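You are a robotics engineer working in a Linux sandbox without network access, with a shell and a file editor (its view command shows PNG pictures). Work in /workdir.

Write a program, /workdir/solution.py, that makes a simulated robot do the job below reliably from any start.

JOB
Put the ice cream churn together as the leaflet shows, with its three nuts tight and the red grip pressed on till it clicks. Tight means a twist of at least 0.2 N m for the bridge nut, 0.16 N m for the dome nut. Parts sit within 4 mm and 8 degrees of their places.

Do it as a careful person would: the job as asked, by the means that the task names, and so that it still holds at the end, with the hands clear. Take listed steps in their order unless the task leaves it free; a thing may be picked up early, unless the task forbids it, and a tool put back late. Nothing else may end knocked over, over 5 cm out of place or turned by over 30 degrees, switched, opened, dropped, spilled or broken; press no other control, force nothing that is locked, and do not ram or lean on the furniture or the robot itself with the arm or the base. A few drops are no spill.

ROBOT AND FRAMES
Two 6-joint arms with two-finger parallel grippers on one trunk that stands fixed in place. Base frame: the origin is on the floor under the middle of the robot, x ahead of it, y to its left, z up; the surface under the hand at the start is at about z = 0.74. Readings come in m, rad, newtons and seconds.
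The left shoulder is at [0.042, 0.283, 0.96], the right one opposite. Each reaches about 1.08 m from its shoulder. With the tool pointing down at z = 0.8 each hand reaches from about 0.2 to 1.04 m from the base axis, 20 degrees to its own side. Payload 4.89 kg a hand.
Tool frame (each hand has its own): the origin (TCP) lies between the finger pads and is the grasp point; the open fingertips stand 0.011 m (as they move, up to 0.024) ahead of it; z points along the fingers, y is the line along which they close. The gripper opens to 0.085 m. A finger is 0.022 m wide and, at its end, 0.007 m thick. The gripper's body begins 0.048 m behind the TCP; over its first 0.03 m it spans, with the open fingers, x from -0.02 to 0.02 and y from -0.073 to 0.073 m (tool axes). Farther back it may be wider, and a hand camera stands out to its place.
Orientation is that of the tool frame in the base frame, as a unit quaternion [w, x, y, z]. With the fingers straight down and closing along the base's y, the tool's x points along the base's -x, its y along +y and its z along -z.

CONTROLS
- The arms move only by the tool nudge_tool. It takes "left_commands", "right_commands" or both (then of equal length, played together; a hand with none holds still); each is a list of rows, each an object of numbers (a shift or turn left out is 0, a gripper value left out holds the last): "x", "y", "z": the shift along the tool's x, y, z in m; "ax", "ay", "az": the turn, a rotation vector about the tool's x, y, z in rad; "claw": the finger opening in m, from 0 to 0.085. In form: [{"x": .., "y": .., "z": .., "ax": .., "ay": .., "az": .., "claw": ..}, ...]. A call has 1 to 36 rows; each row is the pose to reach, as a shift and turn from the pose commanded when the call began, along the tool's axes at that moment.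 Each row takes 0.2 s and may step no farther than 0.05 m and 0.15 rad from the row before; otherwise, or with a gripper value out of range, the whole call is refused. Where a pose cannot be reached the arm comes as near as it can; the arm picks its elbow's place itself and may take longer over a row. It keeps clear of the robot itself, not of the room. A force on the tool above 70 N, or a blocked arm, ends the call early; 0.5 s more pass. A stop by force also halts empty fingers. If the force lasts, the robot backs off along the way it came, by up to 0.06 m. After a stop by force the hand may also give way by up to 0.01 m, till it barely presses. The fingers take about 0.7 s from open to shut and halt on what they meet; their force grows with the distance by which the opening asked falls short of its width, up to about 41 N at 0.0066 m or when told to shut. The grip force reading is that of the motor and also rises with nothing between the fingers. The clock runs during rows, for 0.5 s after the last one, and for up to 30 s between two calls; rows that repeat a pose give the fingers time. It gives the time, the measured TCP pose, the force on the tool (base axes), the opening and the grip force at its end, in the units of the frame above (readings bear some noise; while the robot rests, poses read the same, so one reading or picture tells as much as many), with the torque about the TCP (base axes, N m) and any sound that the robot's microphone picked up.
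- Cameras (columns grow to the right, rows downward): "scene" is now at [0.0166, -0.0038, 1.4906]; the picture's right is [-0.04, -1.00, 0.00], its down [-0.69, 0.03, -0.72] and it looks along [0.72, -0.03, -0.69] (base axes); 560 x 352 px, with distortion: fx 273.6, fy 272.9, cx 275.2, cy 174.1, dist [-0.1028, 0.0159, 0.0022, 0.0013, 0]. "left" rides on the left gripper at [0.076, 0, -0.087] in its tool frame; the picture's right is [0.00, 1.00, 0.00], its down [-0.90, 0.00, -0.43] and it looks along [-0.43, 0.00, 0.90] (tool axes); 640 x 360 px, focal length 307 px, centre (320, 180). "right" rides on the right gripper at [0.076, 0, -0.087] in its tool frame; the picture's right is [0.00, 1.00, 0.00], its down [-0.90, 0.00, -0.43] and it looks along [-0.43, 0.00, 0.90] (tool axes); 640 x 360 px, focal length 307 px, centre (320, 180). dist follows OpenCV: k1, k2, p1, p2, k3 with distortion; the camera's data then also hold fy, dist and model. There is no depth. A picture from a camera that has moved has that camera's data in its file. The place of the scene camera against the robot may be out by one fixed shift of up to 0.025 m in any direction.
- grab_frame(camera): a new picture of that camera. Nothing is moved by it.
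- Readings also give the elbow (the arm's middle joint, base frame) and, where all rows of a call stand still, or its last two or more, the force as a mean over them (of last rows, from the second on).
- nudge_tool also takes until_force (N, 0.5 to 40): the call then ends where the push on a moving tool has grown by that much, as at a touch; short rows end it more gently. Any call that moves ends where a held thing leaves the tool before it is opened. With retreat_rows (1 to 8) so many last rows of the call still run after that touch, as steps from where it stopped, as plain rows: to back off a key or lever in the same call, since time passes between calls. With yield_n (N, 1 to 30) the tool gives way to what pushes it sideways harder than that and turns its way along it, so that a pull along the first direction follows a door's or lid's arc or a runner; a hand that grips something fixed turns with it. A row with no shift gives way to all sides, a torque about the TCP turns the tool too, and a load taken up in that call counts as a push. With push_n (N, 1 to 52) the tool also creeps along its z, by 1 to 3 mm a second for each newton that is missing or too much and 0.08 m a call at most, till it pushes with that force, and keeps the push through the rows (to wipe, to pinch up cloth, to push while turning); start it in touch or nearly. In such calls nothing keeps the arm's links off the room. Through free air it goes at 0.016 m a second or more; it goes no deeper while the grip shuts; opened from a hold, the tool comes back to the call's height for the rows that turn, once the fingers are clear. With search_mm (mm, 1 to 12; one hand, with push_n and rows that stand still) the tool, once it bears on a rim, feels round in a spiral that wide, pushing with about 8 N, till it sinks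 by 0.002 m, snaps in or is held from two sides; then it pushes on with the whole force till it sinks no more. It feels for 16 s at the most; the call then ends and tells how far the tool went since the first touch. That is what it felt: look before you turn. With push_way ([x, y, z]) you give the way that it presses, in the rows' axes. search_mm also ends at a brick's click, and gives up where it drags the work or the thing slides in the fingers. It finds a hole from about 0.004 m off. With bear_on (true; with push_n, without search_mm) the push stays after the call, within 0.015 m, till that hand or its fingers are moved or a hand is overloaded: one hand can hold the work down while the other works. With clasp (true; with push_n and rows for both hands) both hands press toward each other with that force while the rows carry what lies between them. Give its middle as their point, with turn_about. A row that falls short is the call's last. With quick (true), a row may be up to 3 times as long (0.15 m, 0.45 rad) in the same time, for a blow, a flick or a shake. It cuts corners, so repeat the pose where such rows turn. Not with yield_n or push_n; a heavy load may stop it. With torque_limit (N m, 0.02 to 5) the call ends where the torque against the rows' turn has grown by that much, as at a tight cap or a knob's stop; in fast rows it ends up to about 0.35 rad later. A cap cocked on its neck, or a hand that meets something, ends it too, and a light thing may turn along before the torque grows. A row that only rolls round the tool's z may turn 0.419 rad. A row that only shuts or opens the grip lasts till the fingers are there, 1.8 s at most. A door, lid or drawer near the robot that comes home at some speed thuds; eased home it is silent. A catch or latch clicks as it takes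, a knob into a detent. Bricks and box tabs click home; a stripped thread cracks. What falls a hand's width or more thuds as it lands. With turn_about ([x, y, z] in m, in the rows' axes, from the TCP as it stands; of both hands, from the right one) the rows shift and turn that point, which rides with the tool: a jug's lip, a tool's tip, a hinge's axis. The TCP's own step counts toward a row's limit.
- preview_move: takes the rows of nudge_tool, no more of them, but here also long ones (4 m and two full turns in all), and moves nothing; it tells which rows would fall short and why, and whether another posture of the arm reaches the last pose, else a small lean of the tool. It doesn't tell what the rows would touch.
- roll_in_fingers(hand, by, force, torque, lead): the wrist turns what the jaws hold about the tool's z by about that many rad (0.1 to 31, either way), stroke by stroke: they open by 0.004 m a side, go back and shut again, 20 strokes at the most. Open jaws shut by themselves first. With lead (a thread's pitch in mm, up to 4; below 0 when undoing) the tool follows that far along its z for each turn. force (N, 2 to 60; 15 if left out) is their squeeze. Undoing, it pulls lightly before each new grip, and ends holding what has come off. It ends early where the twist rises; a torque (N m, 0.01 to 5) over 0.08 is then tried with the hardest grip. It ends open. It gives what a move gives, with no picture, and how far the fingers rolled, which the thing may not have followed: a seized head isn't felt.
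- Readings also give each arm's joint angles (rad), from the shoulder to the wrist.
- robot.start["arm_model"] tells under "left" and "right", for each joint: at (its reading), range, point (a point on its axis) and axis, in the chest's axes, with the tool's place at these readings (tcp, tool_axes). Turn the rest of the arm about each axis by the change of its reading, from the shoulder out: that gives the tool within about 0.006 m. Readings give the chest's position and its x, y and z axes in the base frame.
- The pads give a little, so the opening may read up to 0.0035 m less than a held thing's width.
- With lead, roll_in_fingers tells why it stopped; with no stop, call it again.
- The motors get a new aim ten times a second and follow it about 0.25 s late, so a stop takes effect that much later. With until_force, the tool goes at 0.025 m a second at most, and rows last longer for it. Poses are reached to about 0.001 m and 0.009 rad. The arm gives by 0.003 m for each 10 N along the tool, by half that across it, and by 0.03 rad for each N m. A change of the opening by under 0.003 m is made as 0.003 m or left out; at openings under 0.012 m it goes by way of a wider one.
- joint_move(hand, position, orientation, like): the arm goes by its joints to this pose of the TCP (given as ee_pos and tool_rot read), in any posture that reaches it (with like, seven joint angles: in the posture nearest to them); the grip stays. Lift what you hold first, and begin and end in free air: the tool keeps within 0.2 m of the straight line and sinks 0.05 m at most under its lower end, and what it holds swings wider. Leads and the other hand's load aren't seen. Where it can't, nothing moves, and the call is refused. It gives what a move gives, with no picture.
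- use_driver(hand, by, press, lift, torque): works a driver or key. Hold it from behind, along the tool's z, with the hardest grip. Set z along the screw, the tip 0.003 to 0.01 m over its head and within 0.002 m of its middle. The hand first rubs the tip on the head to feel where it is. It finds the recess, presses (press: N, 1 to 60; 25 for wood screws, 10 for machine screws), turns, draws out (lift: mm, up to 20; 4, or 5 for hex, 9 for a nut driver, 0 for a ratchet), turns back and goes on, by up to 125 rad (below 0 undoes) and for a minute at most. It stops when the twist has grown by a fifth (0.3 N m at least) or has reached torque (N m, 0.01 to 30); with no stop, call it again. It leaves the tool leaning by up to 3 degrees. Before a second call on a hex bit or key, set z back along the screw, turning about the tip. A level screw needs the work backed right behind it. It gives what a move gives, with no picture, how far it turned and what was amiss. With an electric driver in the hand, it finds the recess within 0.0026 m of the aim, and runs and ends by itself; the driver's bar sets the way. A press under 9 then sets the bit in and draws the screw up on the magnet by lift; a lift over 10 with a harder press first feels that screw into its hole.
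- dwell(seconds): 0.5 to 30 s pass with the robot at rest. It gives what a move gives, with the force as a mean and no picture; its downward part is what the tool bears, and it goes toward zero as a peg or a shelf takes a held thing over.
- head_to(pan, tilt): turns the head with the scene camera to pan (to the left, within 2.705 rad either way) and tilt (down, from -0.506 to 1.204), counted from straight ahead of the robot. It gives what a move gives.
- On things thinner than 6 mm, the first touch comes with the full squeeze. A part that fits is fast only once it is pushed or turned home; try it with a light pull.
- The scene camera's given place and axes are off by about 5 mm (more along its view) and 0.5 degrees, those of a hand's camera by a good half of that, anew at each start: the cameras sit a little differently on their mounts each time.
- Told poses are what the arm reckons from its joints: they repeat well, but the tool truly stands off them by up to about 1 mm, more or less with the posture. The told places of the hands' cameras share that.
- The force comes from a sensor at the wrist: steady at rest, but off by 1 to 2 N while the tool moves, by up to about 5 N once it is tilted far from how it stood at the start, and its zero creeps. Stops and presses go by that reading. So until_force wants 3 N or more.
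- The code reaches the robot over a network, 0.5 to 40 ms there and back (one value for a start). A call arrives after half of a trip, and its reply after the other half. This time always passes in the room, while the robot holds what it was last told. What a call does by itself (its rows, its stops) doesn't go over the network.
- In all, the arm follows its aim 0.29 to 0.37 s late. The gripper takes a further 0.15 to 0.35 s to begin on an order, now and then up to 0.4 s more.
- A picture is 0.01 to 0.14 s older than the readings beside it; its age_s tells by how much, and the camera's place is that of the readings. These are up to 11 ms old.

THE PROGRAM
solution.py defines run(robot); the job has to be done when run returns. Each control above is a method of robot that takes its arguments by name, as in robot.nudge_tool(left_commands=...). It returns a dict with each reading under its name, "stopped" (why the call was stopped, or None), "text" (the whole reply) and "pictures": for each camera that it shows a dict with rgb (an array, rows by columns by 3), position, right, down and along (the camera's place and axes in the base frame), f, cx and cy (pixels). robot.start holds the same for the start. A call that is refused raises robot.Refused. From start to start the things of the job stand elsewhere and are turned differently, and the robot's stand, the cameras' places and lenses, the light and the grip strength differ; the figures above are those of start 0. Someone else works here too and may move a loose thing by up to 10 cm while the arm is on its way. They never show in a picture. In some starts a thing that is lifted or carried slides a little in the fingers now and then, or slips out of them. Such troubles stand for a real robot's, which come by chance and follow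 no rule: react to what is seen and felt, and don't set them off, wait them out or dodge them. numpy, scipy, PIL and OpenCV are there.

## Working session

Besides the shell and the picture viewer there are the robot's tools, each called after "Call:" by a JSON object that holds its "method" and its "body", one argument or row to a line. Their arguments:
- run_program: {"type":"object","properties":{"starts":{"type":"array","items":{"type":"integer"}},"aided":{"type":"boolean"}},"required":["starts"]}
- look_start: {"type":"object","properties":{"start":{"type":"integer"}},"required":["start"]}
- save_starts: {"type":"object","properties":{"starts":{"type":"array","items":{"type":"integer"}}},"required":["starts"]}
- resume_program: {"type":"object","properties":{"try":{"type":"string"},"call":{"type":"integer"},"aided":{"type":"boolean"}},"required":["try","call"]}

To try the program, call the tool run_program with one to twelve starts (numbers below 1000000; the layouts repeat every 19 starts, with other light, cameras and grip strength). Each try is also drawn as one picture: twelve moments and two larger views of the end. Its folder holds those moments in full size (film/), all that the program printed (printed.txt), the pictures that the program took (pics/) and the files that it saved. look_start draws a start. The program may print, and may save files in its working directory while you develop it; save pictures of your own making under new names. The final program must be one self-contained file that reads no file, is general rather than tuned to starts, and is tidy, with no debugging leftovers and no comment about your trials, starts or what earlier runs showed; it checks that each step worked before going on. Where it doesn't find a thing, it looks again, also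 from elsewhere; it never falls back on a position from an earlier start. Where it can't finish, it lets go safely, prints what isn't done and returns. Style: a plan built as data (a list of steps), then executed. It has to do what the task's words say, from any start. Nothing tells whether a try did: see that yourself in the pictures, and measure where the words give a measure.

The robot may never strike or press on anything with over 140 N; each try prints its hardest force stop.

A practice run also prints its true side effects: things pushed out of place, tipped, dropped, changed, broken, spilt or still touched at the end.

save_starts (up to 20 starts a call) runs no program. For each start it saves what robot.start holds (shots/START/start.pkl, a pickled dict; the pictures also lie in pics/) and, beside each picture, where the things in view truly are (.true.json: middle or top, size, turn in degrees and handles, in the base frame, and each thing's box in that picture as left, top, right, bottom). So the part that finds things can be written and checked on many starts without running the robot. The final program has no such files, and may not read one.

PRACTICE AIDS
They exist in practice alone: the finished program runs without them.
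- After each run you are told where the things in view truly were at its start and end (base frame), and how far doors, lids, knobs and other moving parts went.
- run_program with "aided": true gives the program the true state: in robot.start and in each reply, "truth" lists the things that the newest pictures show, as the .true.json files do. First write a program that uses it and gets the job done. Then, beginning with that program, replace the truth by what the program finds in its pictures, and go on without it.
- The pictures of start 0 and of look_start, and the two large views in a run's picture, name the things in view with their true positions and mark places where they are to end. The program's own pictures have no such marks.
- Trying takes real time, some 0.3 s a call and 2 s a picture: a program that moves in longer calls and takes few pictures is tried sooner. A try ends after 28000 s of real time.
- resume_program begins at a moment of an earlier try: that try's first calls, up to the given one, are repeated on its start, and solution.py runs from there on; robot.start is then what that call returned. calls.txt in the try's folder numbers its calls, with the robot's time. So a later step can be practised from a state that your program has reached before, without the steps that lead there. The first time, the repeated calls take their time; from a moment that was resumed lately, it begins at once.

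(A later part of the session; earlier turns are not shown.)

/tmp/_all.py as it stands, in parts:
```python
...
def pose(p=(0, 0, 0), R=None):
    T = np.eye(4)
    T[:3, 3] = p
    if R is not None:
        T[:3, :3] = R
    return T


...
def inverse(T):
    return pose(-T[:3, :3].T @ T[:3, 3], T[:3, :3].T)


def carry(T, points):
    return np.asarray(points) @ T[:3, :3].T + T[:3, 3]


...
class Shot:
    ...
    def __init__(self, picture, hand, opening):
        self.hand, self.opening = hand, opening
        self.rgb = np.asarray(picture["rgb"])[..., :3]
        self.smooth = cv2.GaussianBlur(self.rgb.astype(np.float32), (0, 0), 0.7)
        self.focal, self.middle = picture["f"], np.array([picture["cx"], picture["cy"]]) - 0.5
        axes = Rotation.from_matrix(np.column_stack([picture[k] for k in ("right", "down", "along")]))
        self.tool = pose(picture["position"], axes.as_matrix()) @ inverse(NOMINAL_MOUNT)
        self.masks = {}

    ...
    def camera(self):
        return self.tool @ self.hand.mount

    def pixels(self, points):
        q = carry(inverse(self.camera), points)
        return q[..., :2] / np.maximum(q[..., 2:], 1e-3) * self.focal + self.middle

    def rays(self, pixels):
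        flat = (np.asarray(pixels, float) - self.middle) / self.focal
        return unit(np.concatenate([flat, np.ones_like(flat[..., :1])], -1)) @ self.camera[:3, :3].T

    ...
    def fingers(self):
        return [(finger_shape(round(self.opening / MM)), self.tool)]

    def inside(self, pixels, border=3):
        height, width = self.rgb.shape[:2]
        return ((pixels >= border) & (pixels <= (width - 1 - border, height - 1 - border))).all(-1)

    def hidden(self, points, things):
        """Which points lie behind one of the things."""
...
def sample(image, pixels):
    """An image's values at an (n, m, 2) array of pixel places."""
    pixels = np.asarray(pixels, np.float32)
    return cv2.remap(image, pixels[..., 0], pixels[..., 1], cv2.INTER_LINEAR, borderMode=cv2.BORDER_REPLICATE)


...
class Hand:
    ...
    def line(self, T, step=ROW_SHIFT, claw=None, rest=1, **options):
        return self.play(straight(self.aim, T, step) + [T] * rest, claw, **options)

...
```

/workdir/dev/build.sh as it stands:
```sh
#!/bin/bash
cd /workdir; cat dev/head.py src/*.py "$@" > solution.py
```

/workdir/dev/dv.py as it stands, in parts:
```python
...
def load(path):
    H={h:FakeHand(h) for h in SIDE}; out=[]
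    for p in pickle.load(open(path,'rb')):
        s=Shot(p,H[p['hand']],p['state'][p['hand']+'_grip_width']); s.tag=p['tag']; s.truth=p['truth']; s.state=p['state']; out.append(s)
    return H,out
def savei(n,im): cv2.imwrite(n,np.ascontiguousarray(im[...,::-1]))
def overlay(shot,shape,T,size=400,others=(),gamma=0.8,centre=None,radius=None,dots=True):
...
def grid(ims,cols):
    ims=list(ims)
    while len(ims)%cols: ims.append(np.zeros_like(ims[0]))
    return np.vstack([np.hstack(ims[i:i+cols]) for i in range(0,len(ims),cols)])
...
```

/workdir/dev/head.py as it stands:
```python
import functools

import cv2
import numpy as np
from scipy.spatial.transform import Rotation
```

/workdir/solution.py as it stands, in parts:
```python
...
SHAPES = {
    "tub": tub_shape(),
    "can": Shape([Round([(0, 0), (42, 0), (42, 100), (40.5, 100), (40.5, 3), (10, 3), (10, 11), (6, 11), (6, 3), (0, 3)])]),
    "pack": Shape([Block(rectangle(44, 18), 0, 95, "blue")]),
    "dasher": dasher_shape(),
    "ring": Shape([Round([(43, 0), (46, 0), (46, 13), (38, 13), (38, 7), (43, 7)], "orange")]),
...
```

View /workdir/v/a.png

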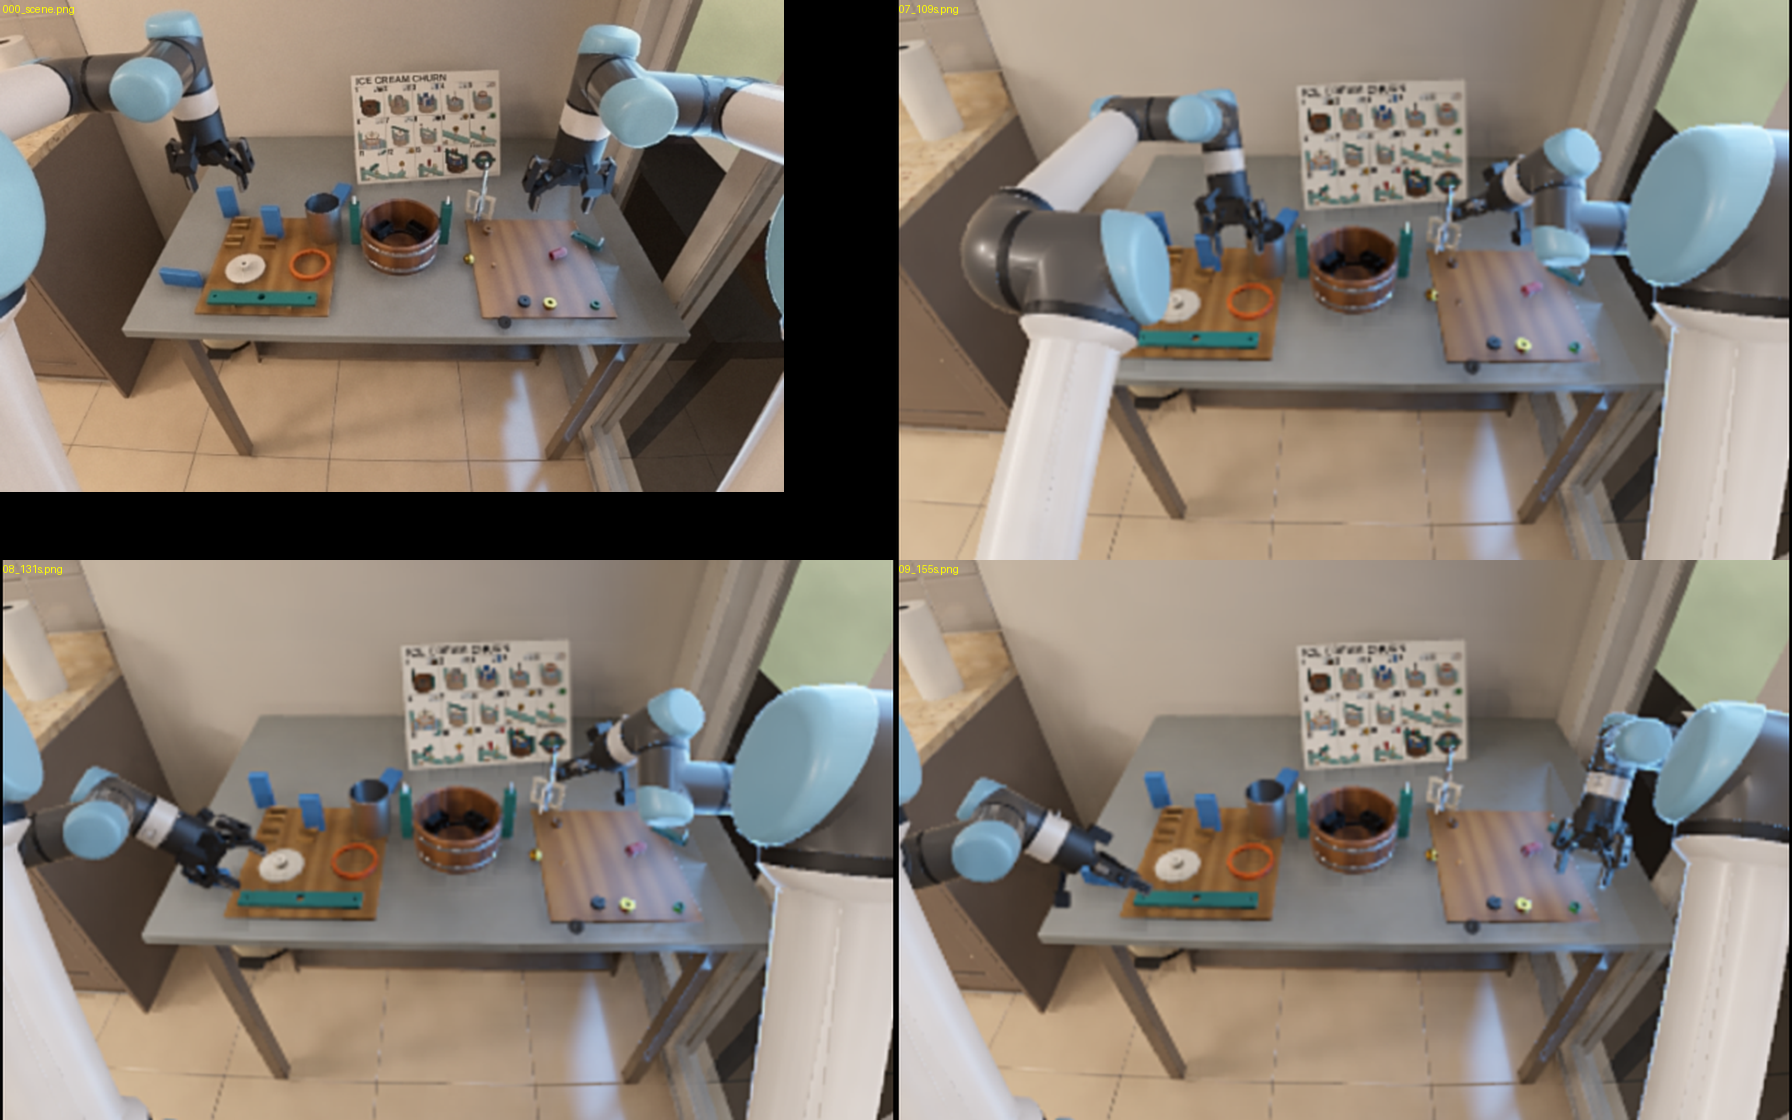

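```bash
cd /workdir; cat >> dev/dv.py <<'EOF'
def scene_px(p,P):
    C=pose(p['position'],np.column_stack([p['right'],p['down'],p['along']])); q=carry(inverse(C),P)
    x,y=q[...,0]/q[...,2],q[...,1]/q[...,2]; k1,k2,p1,p2,k3=p['dist']; r=x*x+y*y; g=1+k1*r+k2*r*r
    return np.stack([(x*g+2*p1*x*y+p2*(r+2*x*x))*p['f']+p['cx']-.5,(y*g+p1*(r+2*y*y)+2*p2*x*y)*p['fy']+p['cy']-.5],-1)
def mapgrid(xr,yr,z,k):
    xs=np.arange(xr[1],xr[0],-1/k); ys=np.arange(yr[1],yr[0],-1/k)
    return np.stack(np.broadcast_arrays(xs[:,None],ys[None],z),-1)
def gridlines(im,xr,yr,k,step=0.1):
    im=np.ascontiguousarray(im); ov=im.copy()
    for x in np.arange(np.ceil(xr[0]/step)*step,xr[1],step):
        r=int((xr[1]-x)*k); cv2.line(ov,(0,r),(im.shape[1],r),(255,255,0)); cv2.putText(im,'%.2f'%x,(0,r),0,.35,(255,0,0))
    for y in np.arange(np.ceil(yr[0]/step)*step,yr[1],step):
        c=int((yr[1]-y)*k); cv2.line(ov,(c,0),(c,im.shape[0]),(255,255,0)); cv2.putText(im,'%.2f'%y,(c,10),0,.35,(255,0,0))
    return cv2.addWeighted(im,.7,ov,.3,0)
EOF
cat > /tmp/a.py <<'EOF'
import sys; sys.path.insert(0,'/workdir/dev')
from dv import *
ims=[]; xr,yr,k=(0.3,1.4),(-0.95,0.95),440
for i in (15,9,14,2):
    p=pickle.load(open(f'shots/{i}/start.pkl','rb'))['pictures']['scene']
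    ims.append(gridlines(sample(p['rgb'],scene_px(p,mapgrid(xr,yr,0.74,k))),xr,yr,k))
for r in ('006_start15','006_start12'):
    H,S=load(f'runs/{r}/shots.pkl'); G=mapgrid(xr,yr,0.744,k); st=[]
    for s in S[:6]:
        px=s.pixels(G); im=sample(s.rgb,px).astype(float)
        gx=np.stack(np.meshgrid(np.arange(0,640,4),np.arange(0,360,4)),-1).reshape(-1,2)
        hid=s.hidden(s.camera[:3,3]+s.rays(gx),s.fingers()).reshape(90,160).astype(np.float32)
        im[~s.inside(px)|(sample(cv2.dilate(hid,np.ones((5,5))),px/4)>0)]=np.nan; st.append(im)
    ims.append(gridlines(np.nan_to_num(np.nanmedian(st,0)).astype(np.uint8),xr,yr,k))
savei('v/a.png',grid(ims,2))
EOF
python3 /tmp/a.py 2>&1 | grep -v -i warn
```

```text
  ims.append(gridlines(np.nan_to_num(np.nanmedian(st,0)).astype(np.uint8),xr,yr,k))
```

View /workdir/v/a.png

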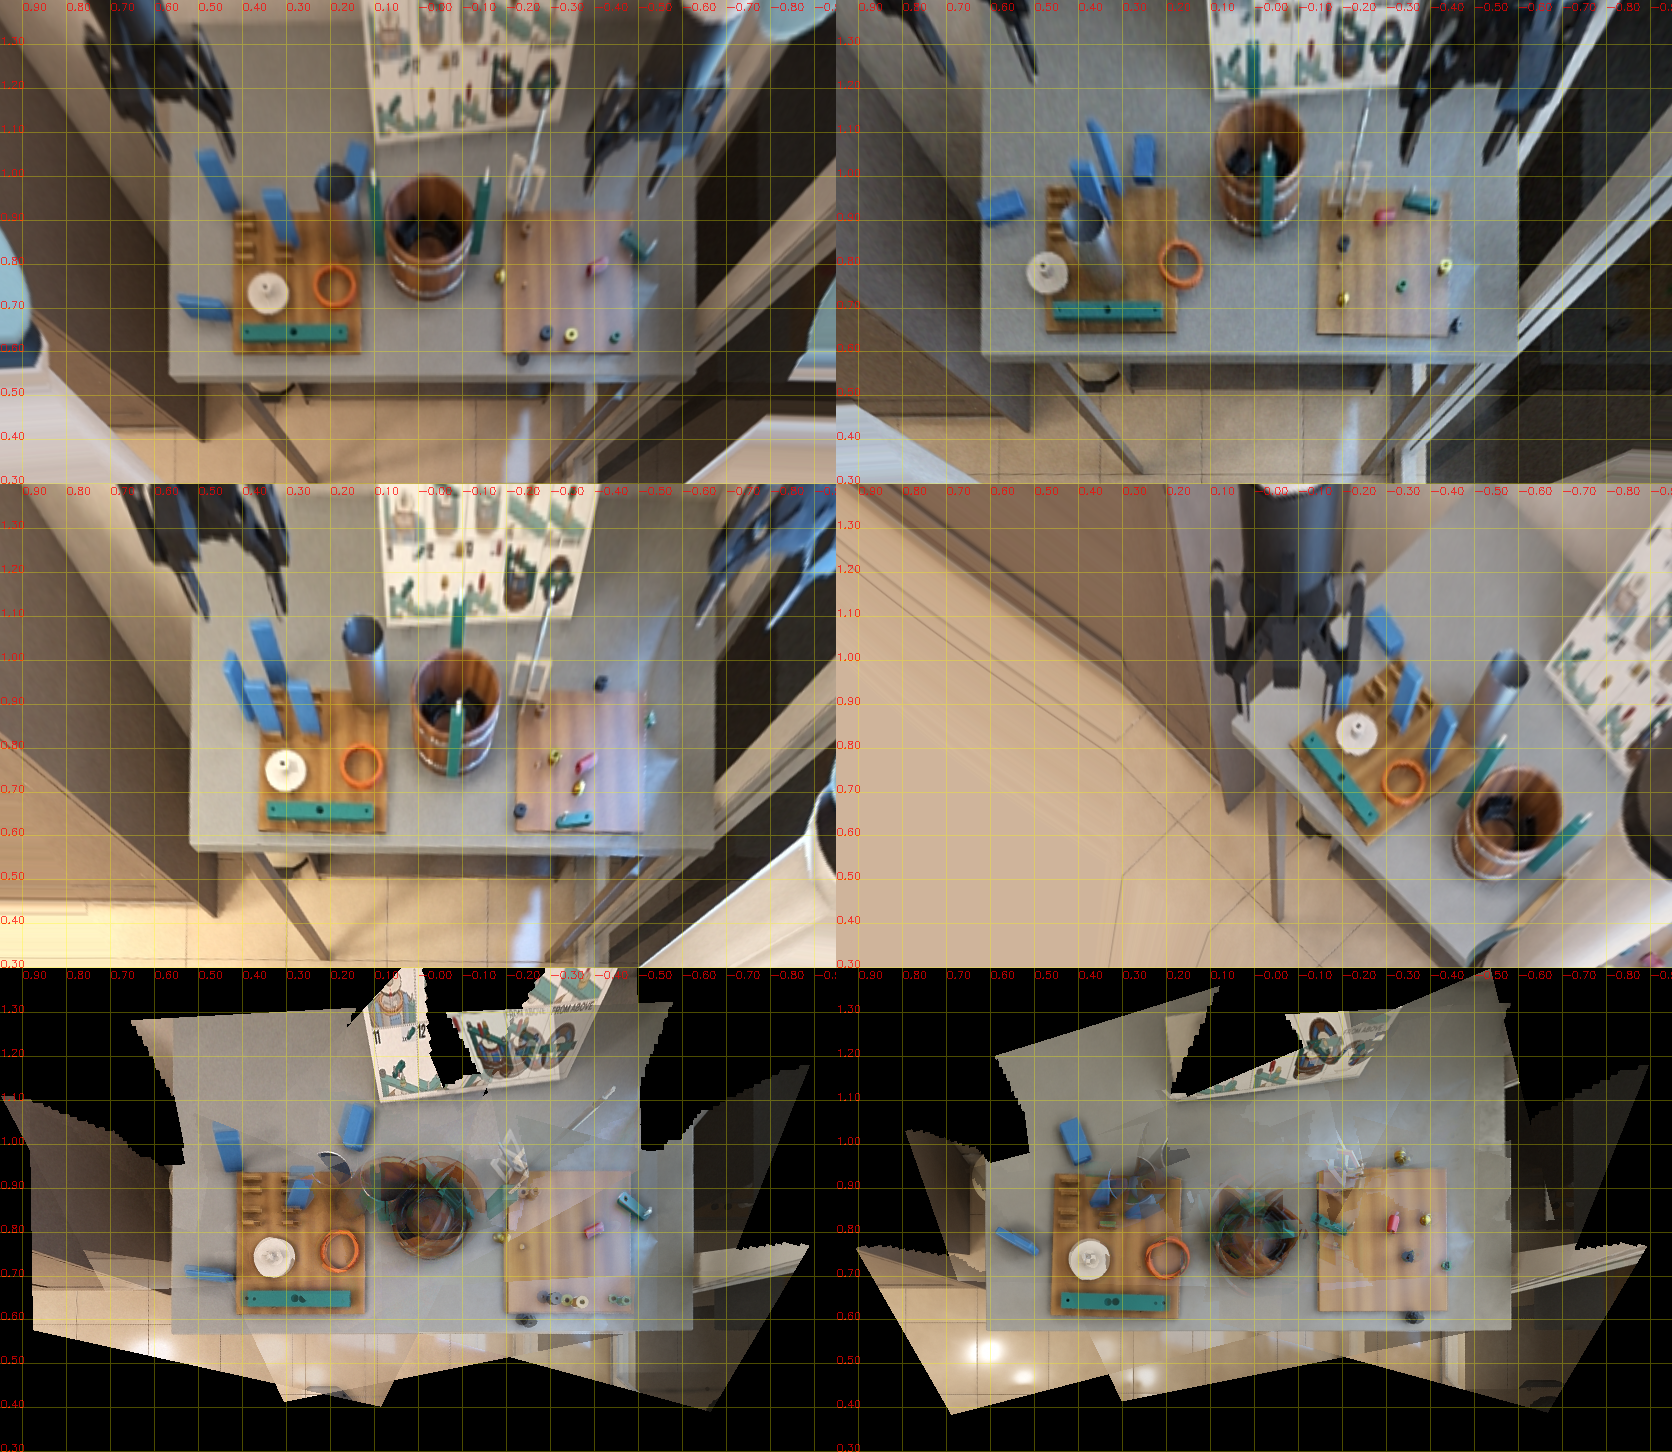

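```bash
cd /workdir
cat > /tmp/a.py <<'EOF'
import sys; sys.path.insert(0,'/workdir/dev')
from dv import *
seen={}; ims=[]
for r in ('006_start12','006_start15'):
    raw=pickle.load(open(f'runs/{r}/shots.pkl','rb'))
    H,S=load(f'runs/{r}/shots.pkl')
    for s,p in zip(S,raw):
        for t in s.truth: seen[t['name']]=t
    ims+=[(r,i,s,p['note']) for i,(s,p) in enumerate(zip(S,raw))]
for k in seen:
    if k in('crank grip','churn leaflet') or 'board' in k: print(seen[k])
pick=[('006_start12',i) for i in (41,42,43,46,47,48,49,51,52,54,55)]+[('006_start15',i) for i in (41,43,47,48,51,53,54)]
out=[]
for r,i,s,c in ims:
    if (r,i) in pick:
        sh=SHAPES[s.tag]; out.append(overlay(s,sh,pose(c),278,centre=np.zeros(3),dots=False,radius=sh.radius*1.2))
savei('v/a.png',grid(out,6))
pick=[('006_start12',i) for i in (14,19,29,30,31,34,37)]+[('006_start15',i) for i in (31,)]
out=[]
for r,i,s,c in ims:
    if (r,i) in pick:
        sh=SHAPES[s.tag]; out.append(overlay(s,sh,pose(c),418,centre=np.zeros(3),dots=False,radius=sh.radius*(0.9 if s.tag!='dasher' else 0.95)))
savei('v/b.png',grid(out,4))
EOF
python3 /tmp/a.py
```

```text
{'name': 'crank grip', 'centre': [0.812, -0.316, 0.759], 'size': [0.024, 0.024, 0.042], 'yaw': 83.0, 'tilt': 87, 'foot_top_z': [0.742, 0.776]}
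```

View /workdir/v/a.png

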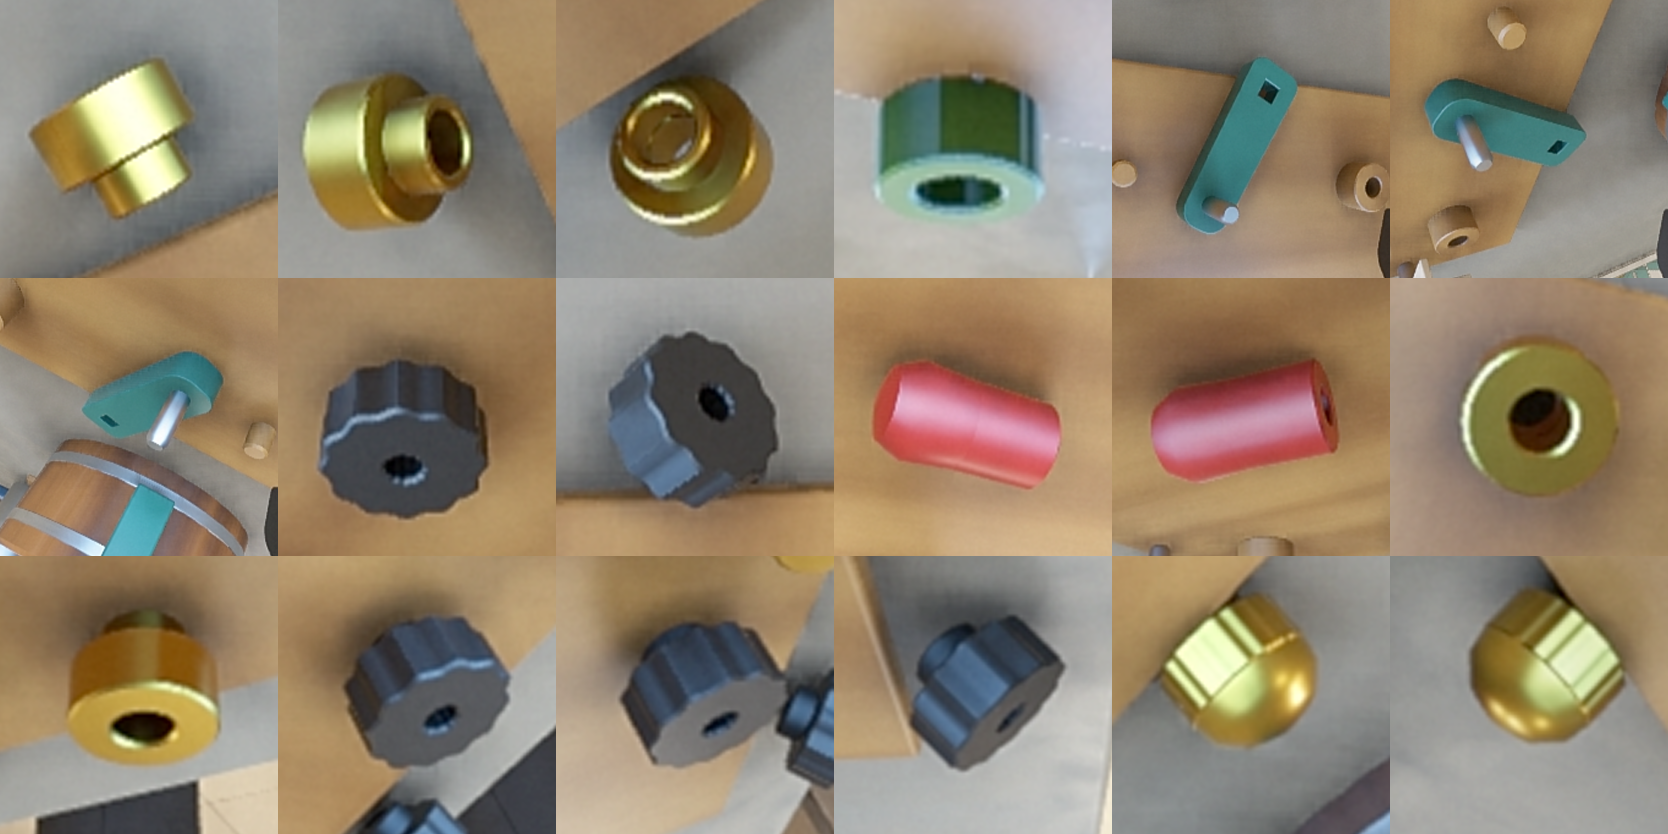

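View /workdir/v/b.png

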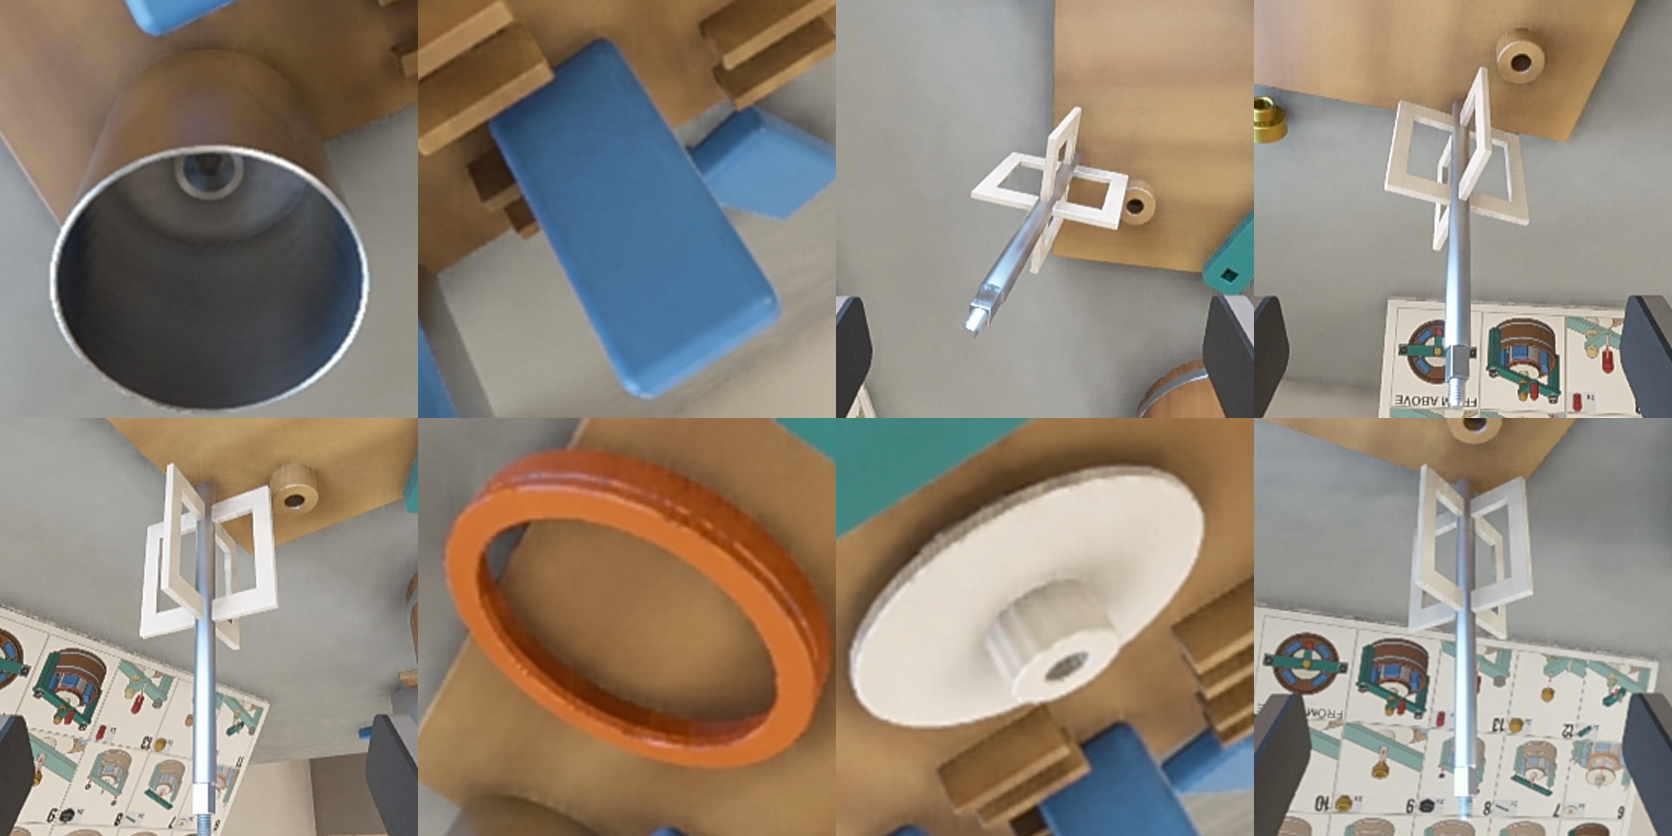

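```bash
cd /workdir && ls -la . src dev runs && wc -l src/*.py dev/*.py
```

```text
.:
total 84
drwxr-xr-x  9 agent agent  4096 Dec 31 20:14 .
drwxr-xr-x 22 root  root   4096 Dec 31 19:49 ..
drwxr-xr-x  2 agent agent  4096 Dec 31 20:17 dev
drwxr-xr-x  2 agent agent  4096 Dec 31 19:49 pics
drwxr-xr-x  8 agent agent  4096 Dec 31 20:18 runs
drwxr-xr-x 21 agent agent  4096 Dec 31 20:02 shots
-rw-r--r--  1 agent agent 44258 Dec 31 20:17 solution.py
drwxr-xr-x  2 agent agent  4096 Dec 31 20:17 src
drwxr-xr-x  3 agent agent  4096 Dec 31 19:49 start0
drwxr-xr-x  2 agent agent  4096 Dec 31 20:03 v

dev:
total 56
drwxr-xr-x 2 agent agent 4096 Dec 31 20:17 .
drwxr-xr-x 9 agent agent 4096 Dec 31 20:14 ..
-rw-r--r-- 1 agent agent 1605 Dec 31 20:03 base0.py
-rw-r--r-- 1 agent agent 2377 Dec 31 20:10 base1.py
-rwxr-xr-x 1 agent agent   69 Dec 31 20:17 build.sh
-rw-r--r-- 1 agent agent 2840 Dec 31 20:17 collect.py
-rw-r--r-- 1 agent agent 3849 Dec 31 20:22 dv.py
-rw-r--r-- 1 agent agent   94 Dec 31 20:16 head.py
-rw-r--r-- 1 agent agent 2355 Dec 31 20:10 kin.py
-rw-r--r-- 1 agent agent 7745 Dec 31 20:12 lib0.py
-rw-r--r-- 1 agent agent 2214 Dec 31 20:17 mock.py
-rw-r--r-- 1 agent agent  609 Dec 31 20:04 mont.py
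-rw-r--r-- 1 agent agent 1282 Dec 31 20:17 rec.py

runs:
total 32
drwxr-xr-x 8 agent agent 4096 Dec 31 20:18 .
drwxr-xr-x 9 agent agent 4096 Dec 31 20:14 ..
drwxr-xr-x 4 agent agent 4096 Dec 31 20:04 002_start10
drwxr-xr-x 4 agent agent 4096 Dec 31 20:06 003_start10
drwxr-xr-x 4 agent agent 4096 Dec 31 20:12 004_start10
drwxr-xr-x 4 agent agent 4096 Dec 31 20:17 005_start15
drwxr-xr-x 4 agent agent 4096 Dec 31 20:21 006_start12
drwxr-xr-x 4 agent agent 4096 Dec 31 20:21 006_start15

src:
total 60
drwxr-xr-x 2 agent agent  4096 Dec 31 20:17 .
drwxr-xr-x 9 agent agent  4096 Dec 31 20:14 ..
-rw-r--r-- 1 agent agent  1708 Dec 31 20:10 10_geometry.py
-rw-r--r-- 1 agent agent  9293 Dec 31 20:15 20_solids.py
-rw-r--r-- 1 agent agent  2567 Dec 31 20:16 25_parts.py
-rw-r--r-- 1 agent agent  5988 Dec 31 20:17 30_arm.py
-rw-r--r-- 1 agent agent   849 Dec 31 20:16 35_paint.py
-rw-r--r-- 1 agent agent  8087 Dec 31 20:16 40_vision.py
-rw-r--r-- 1 agent agent 11514 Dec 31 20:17 50_world.py
   79 src/10_geometry.py
  189 src/20_solids.py
   49 src/25_parts.py
  120 src/30_arm.py
   14 src/35_paint.py
  173 src/40_vision.py
  260 src/50_world.py
   36 dev/base0.py
   43 dev/base1.py
   43 dev/collect.py
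   62 dev/dv.py
    6 dev/head.py
   45 dev/kin.py
  192 dev/lib0.py
   40 dev/mock.py
   14 dev/mont.py
   23 dev/rec.py
 1388 total
```

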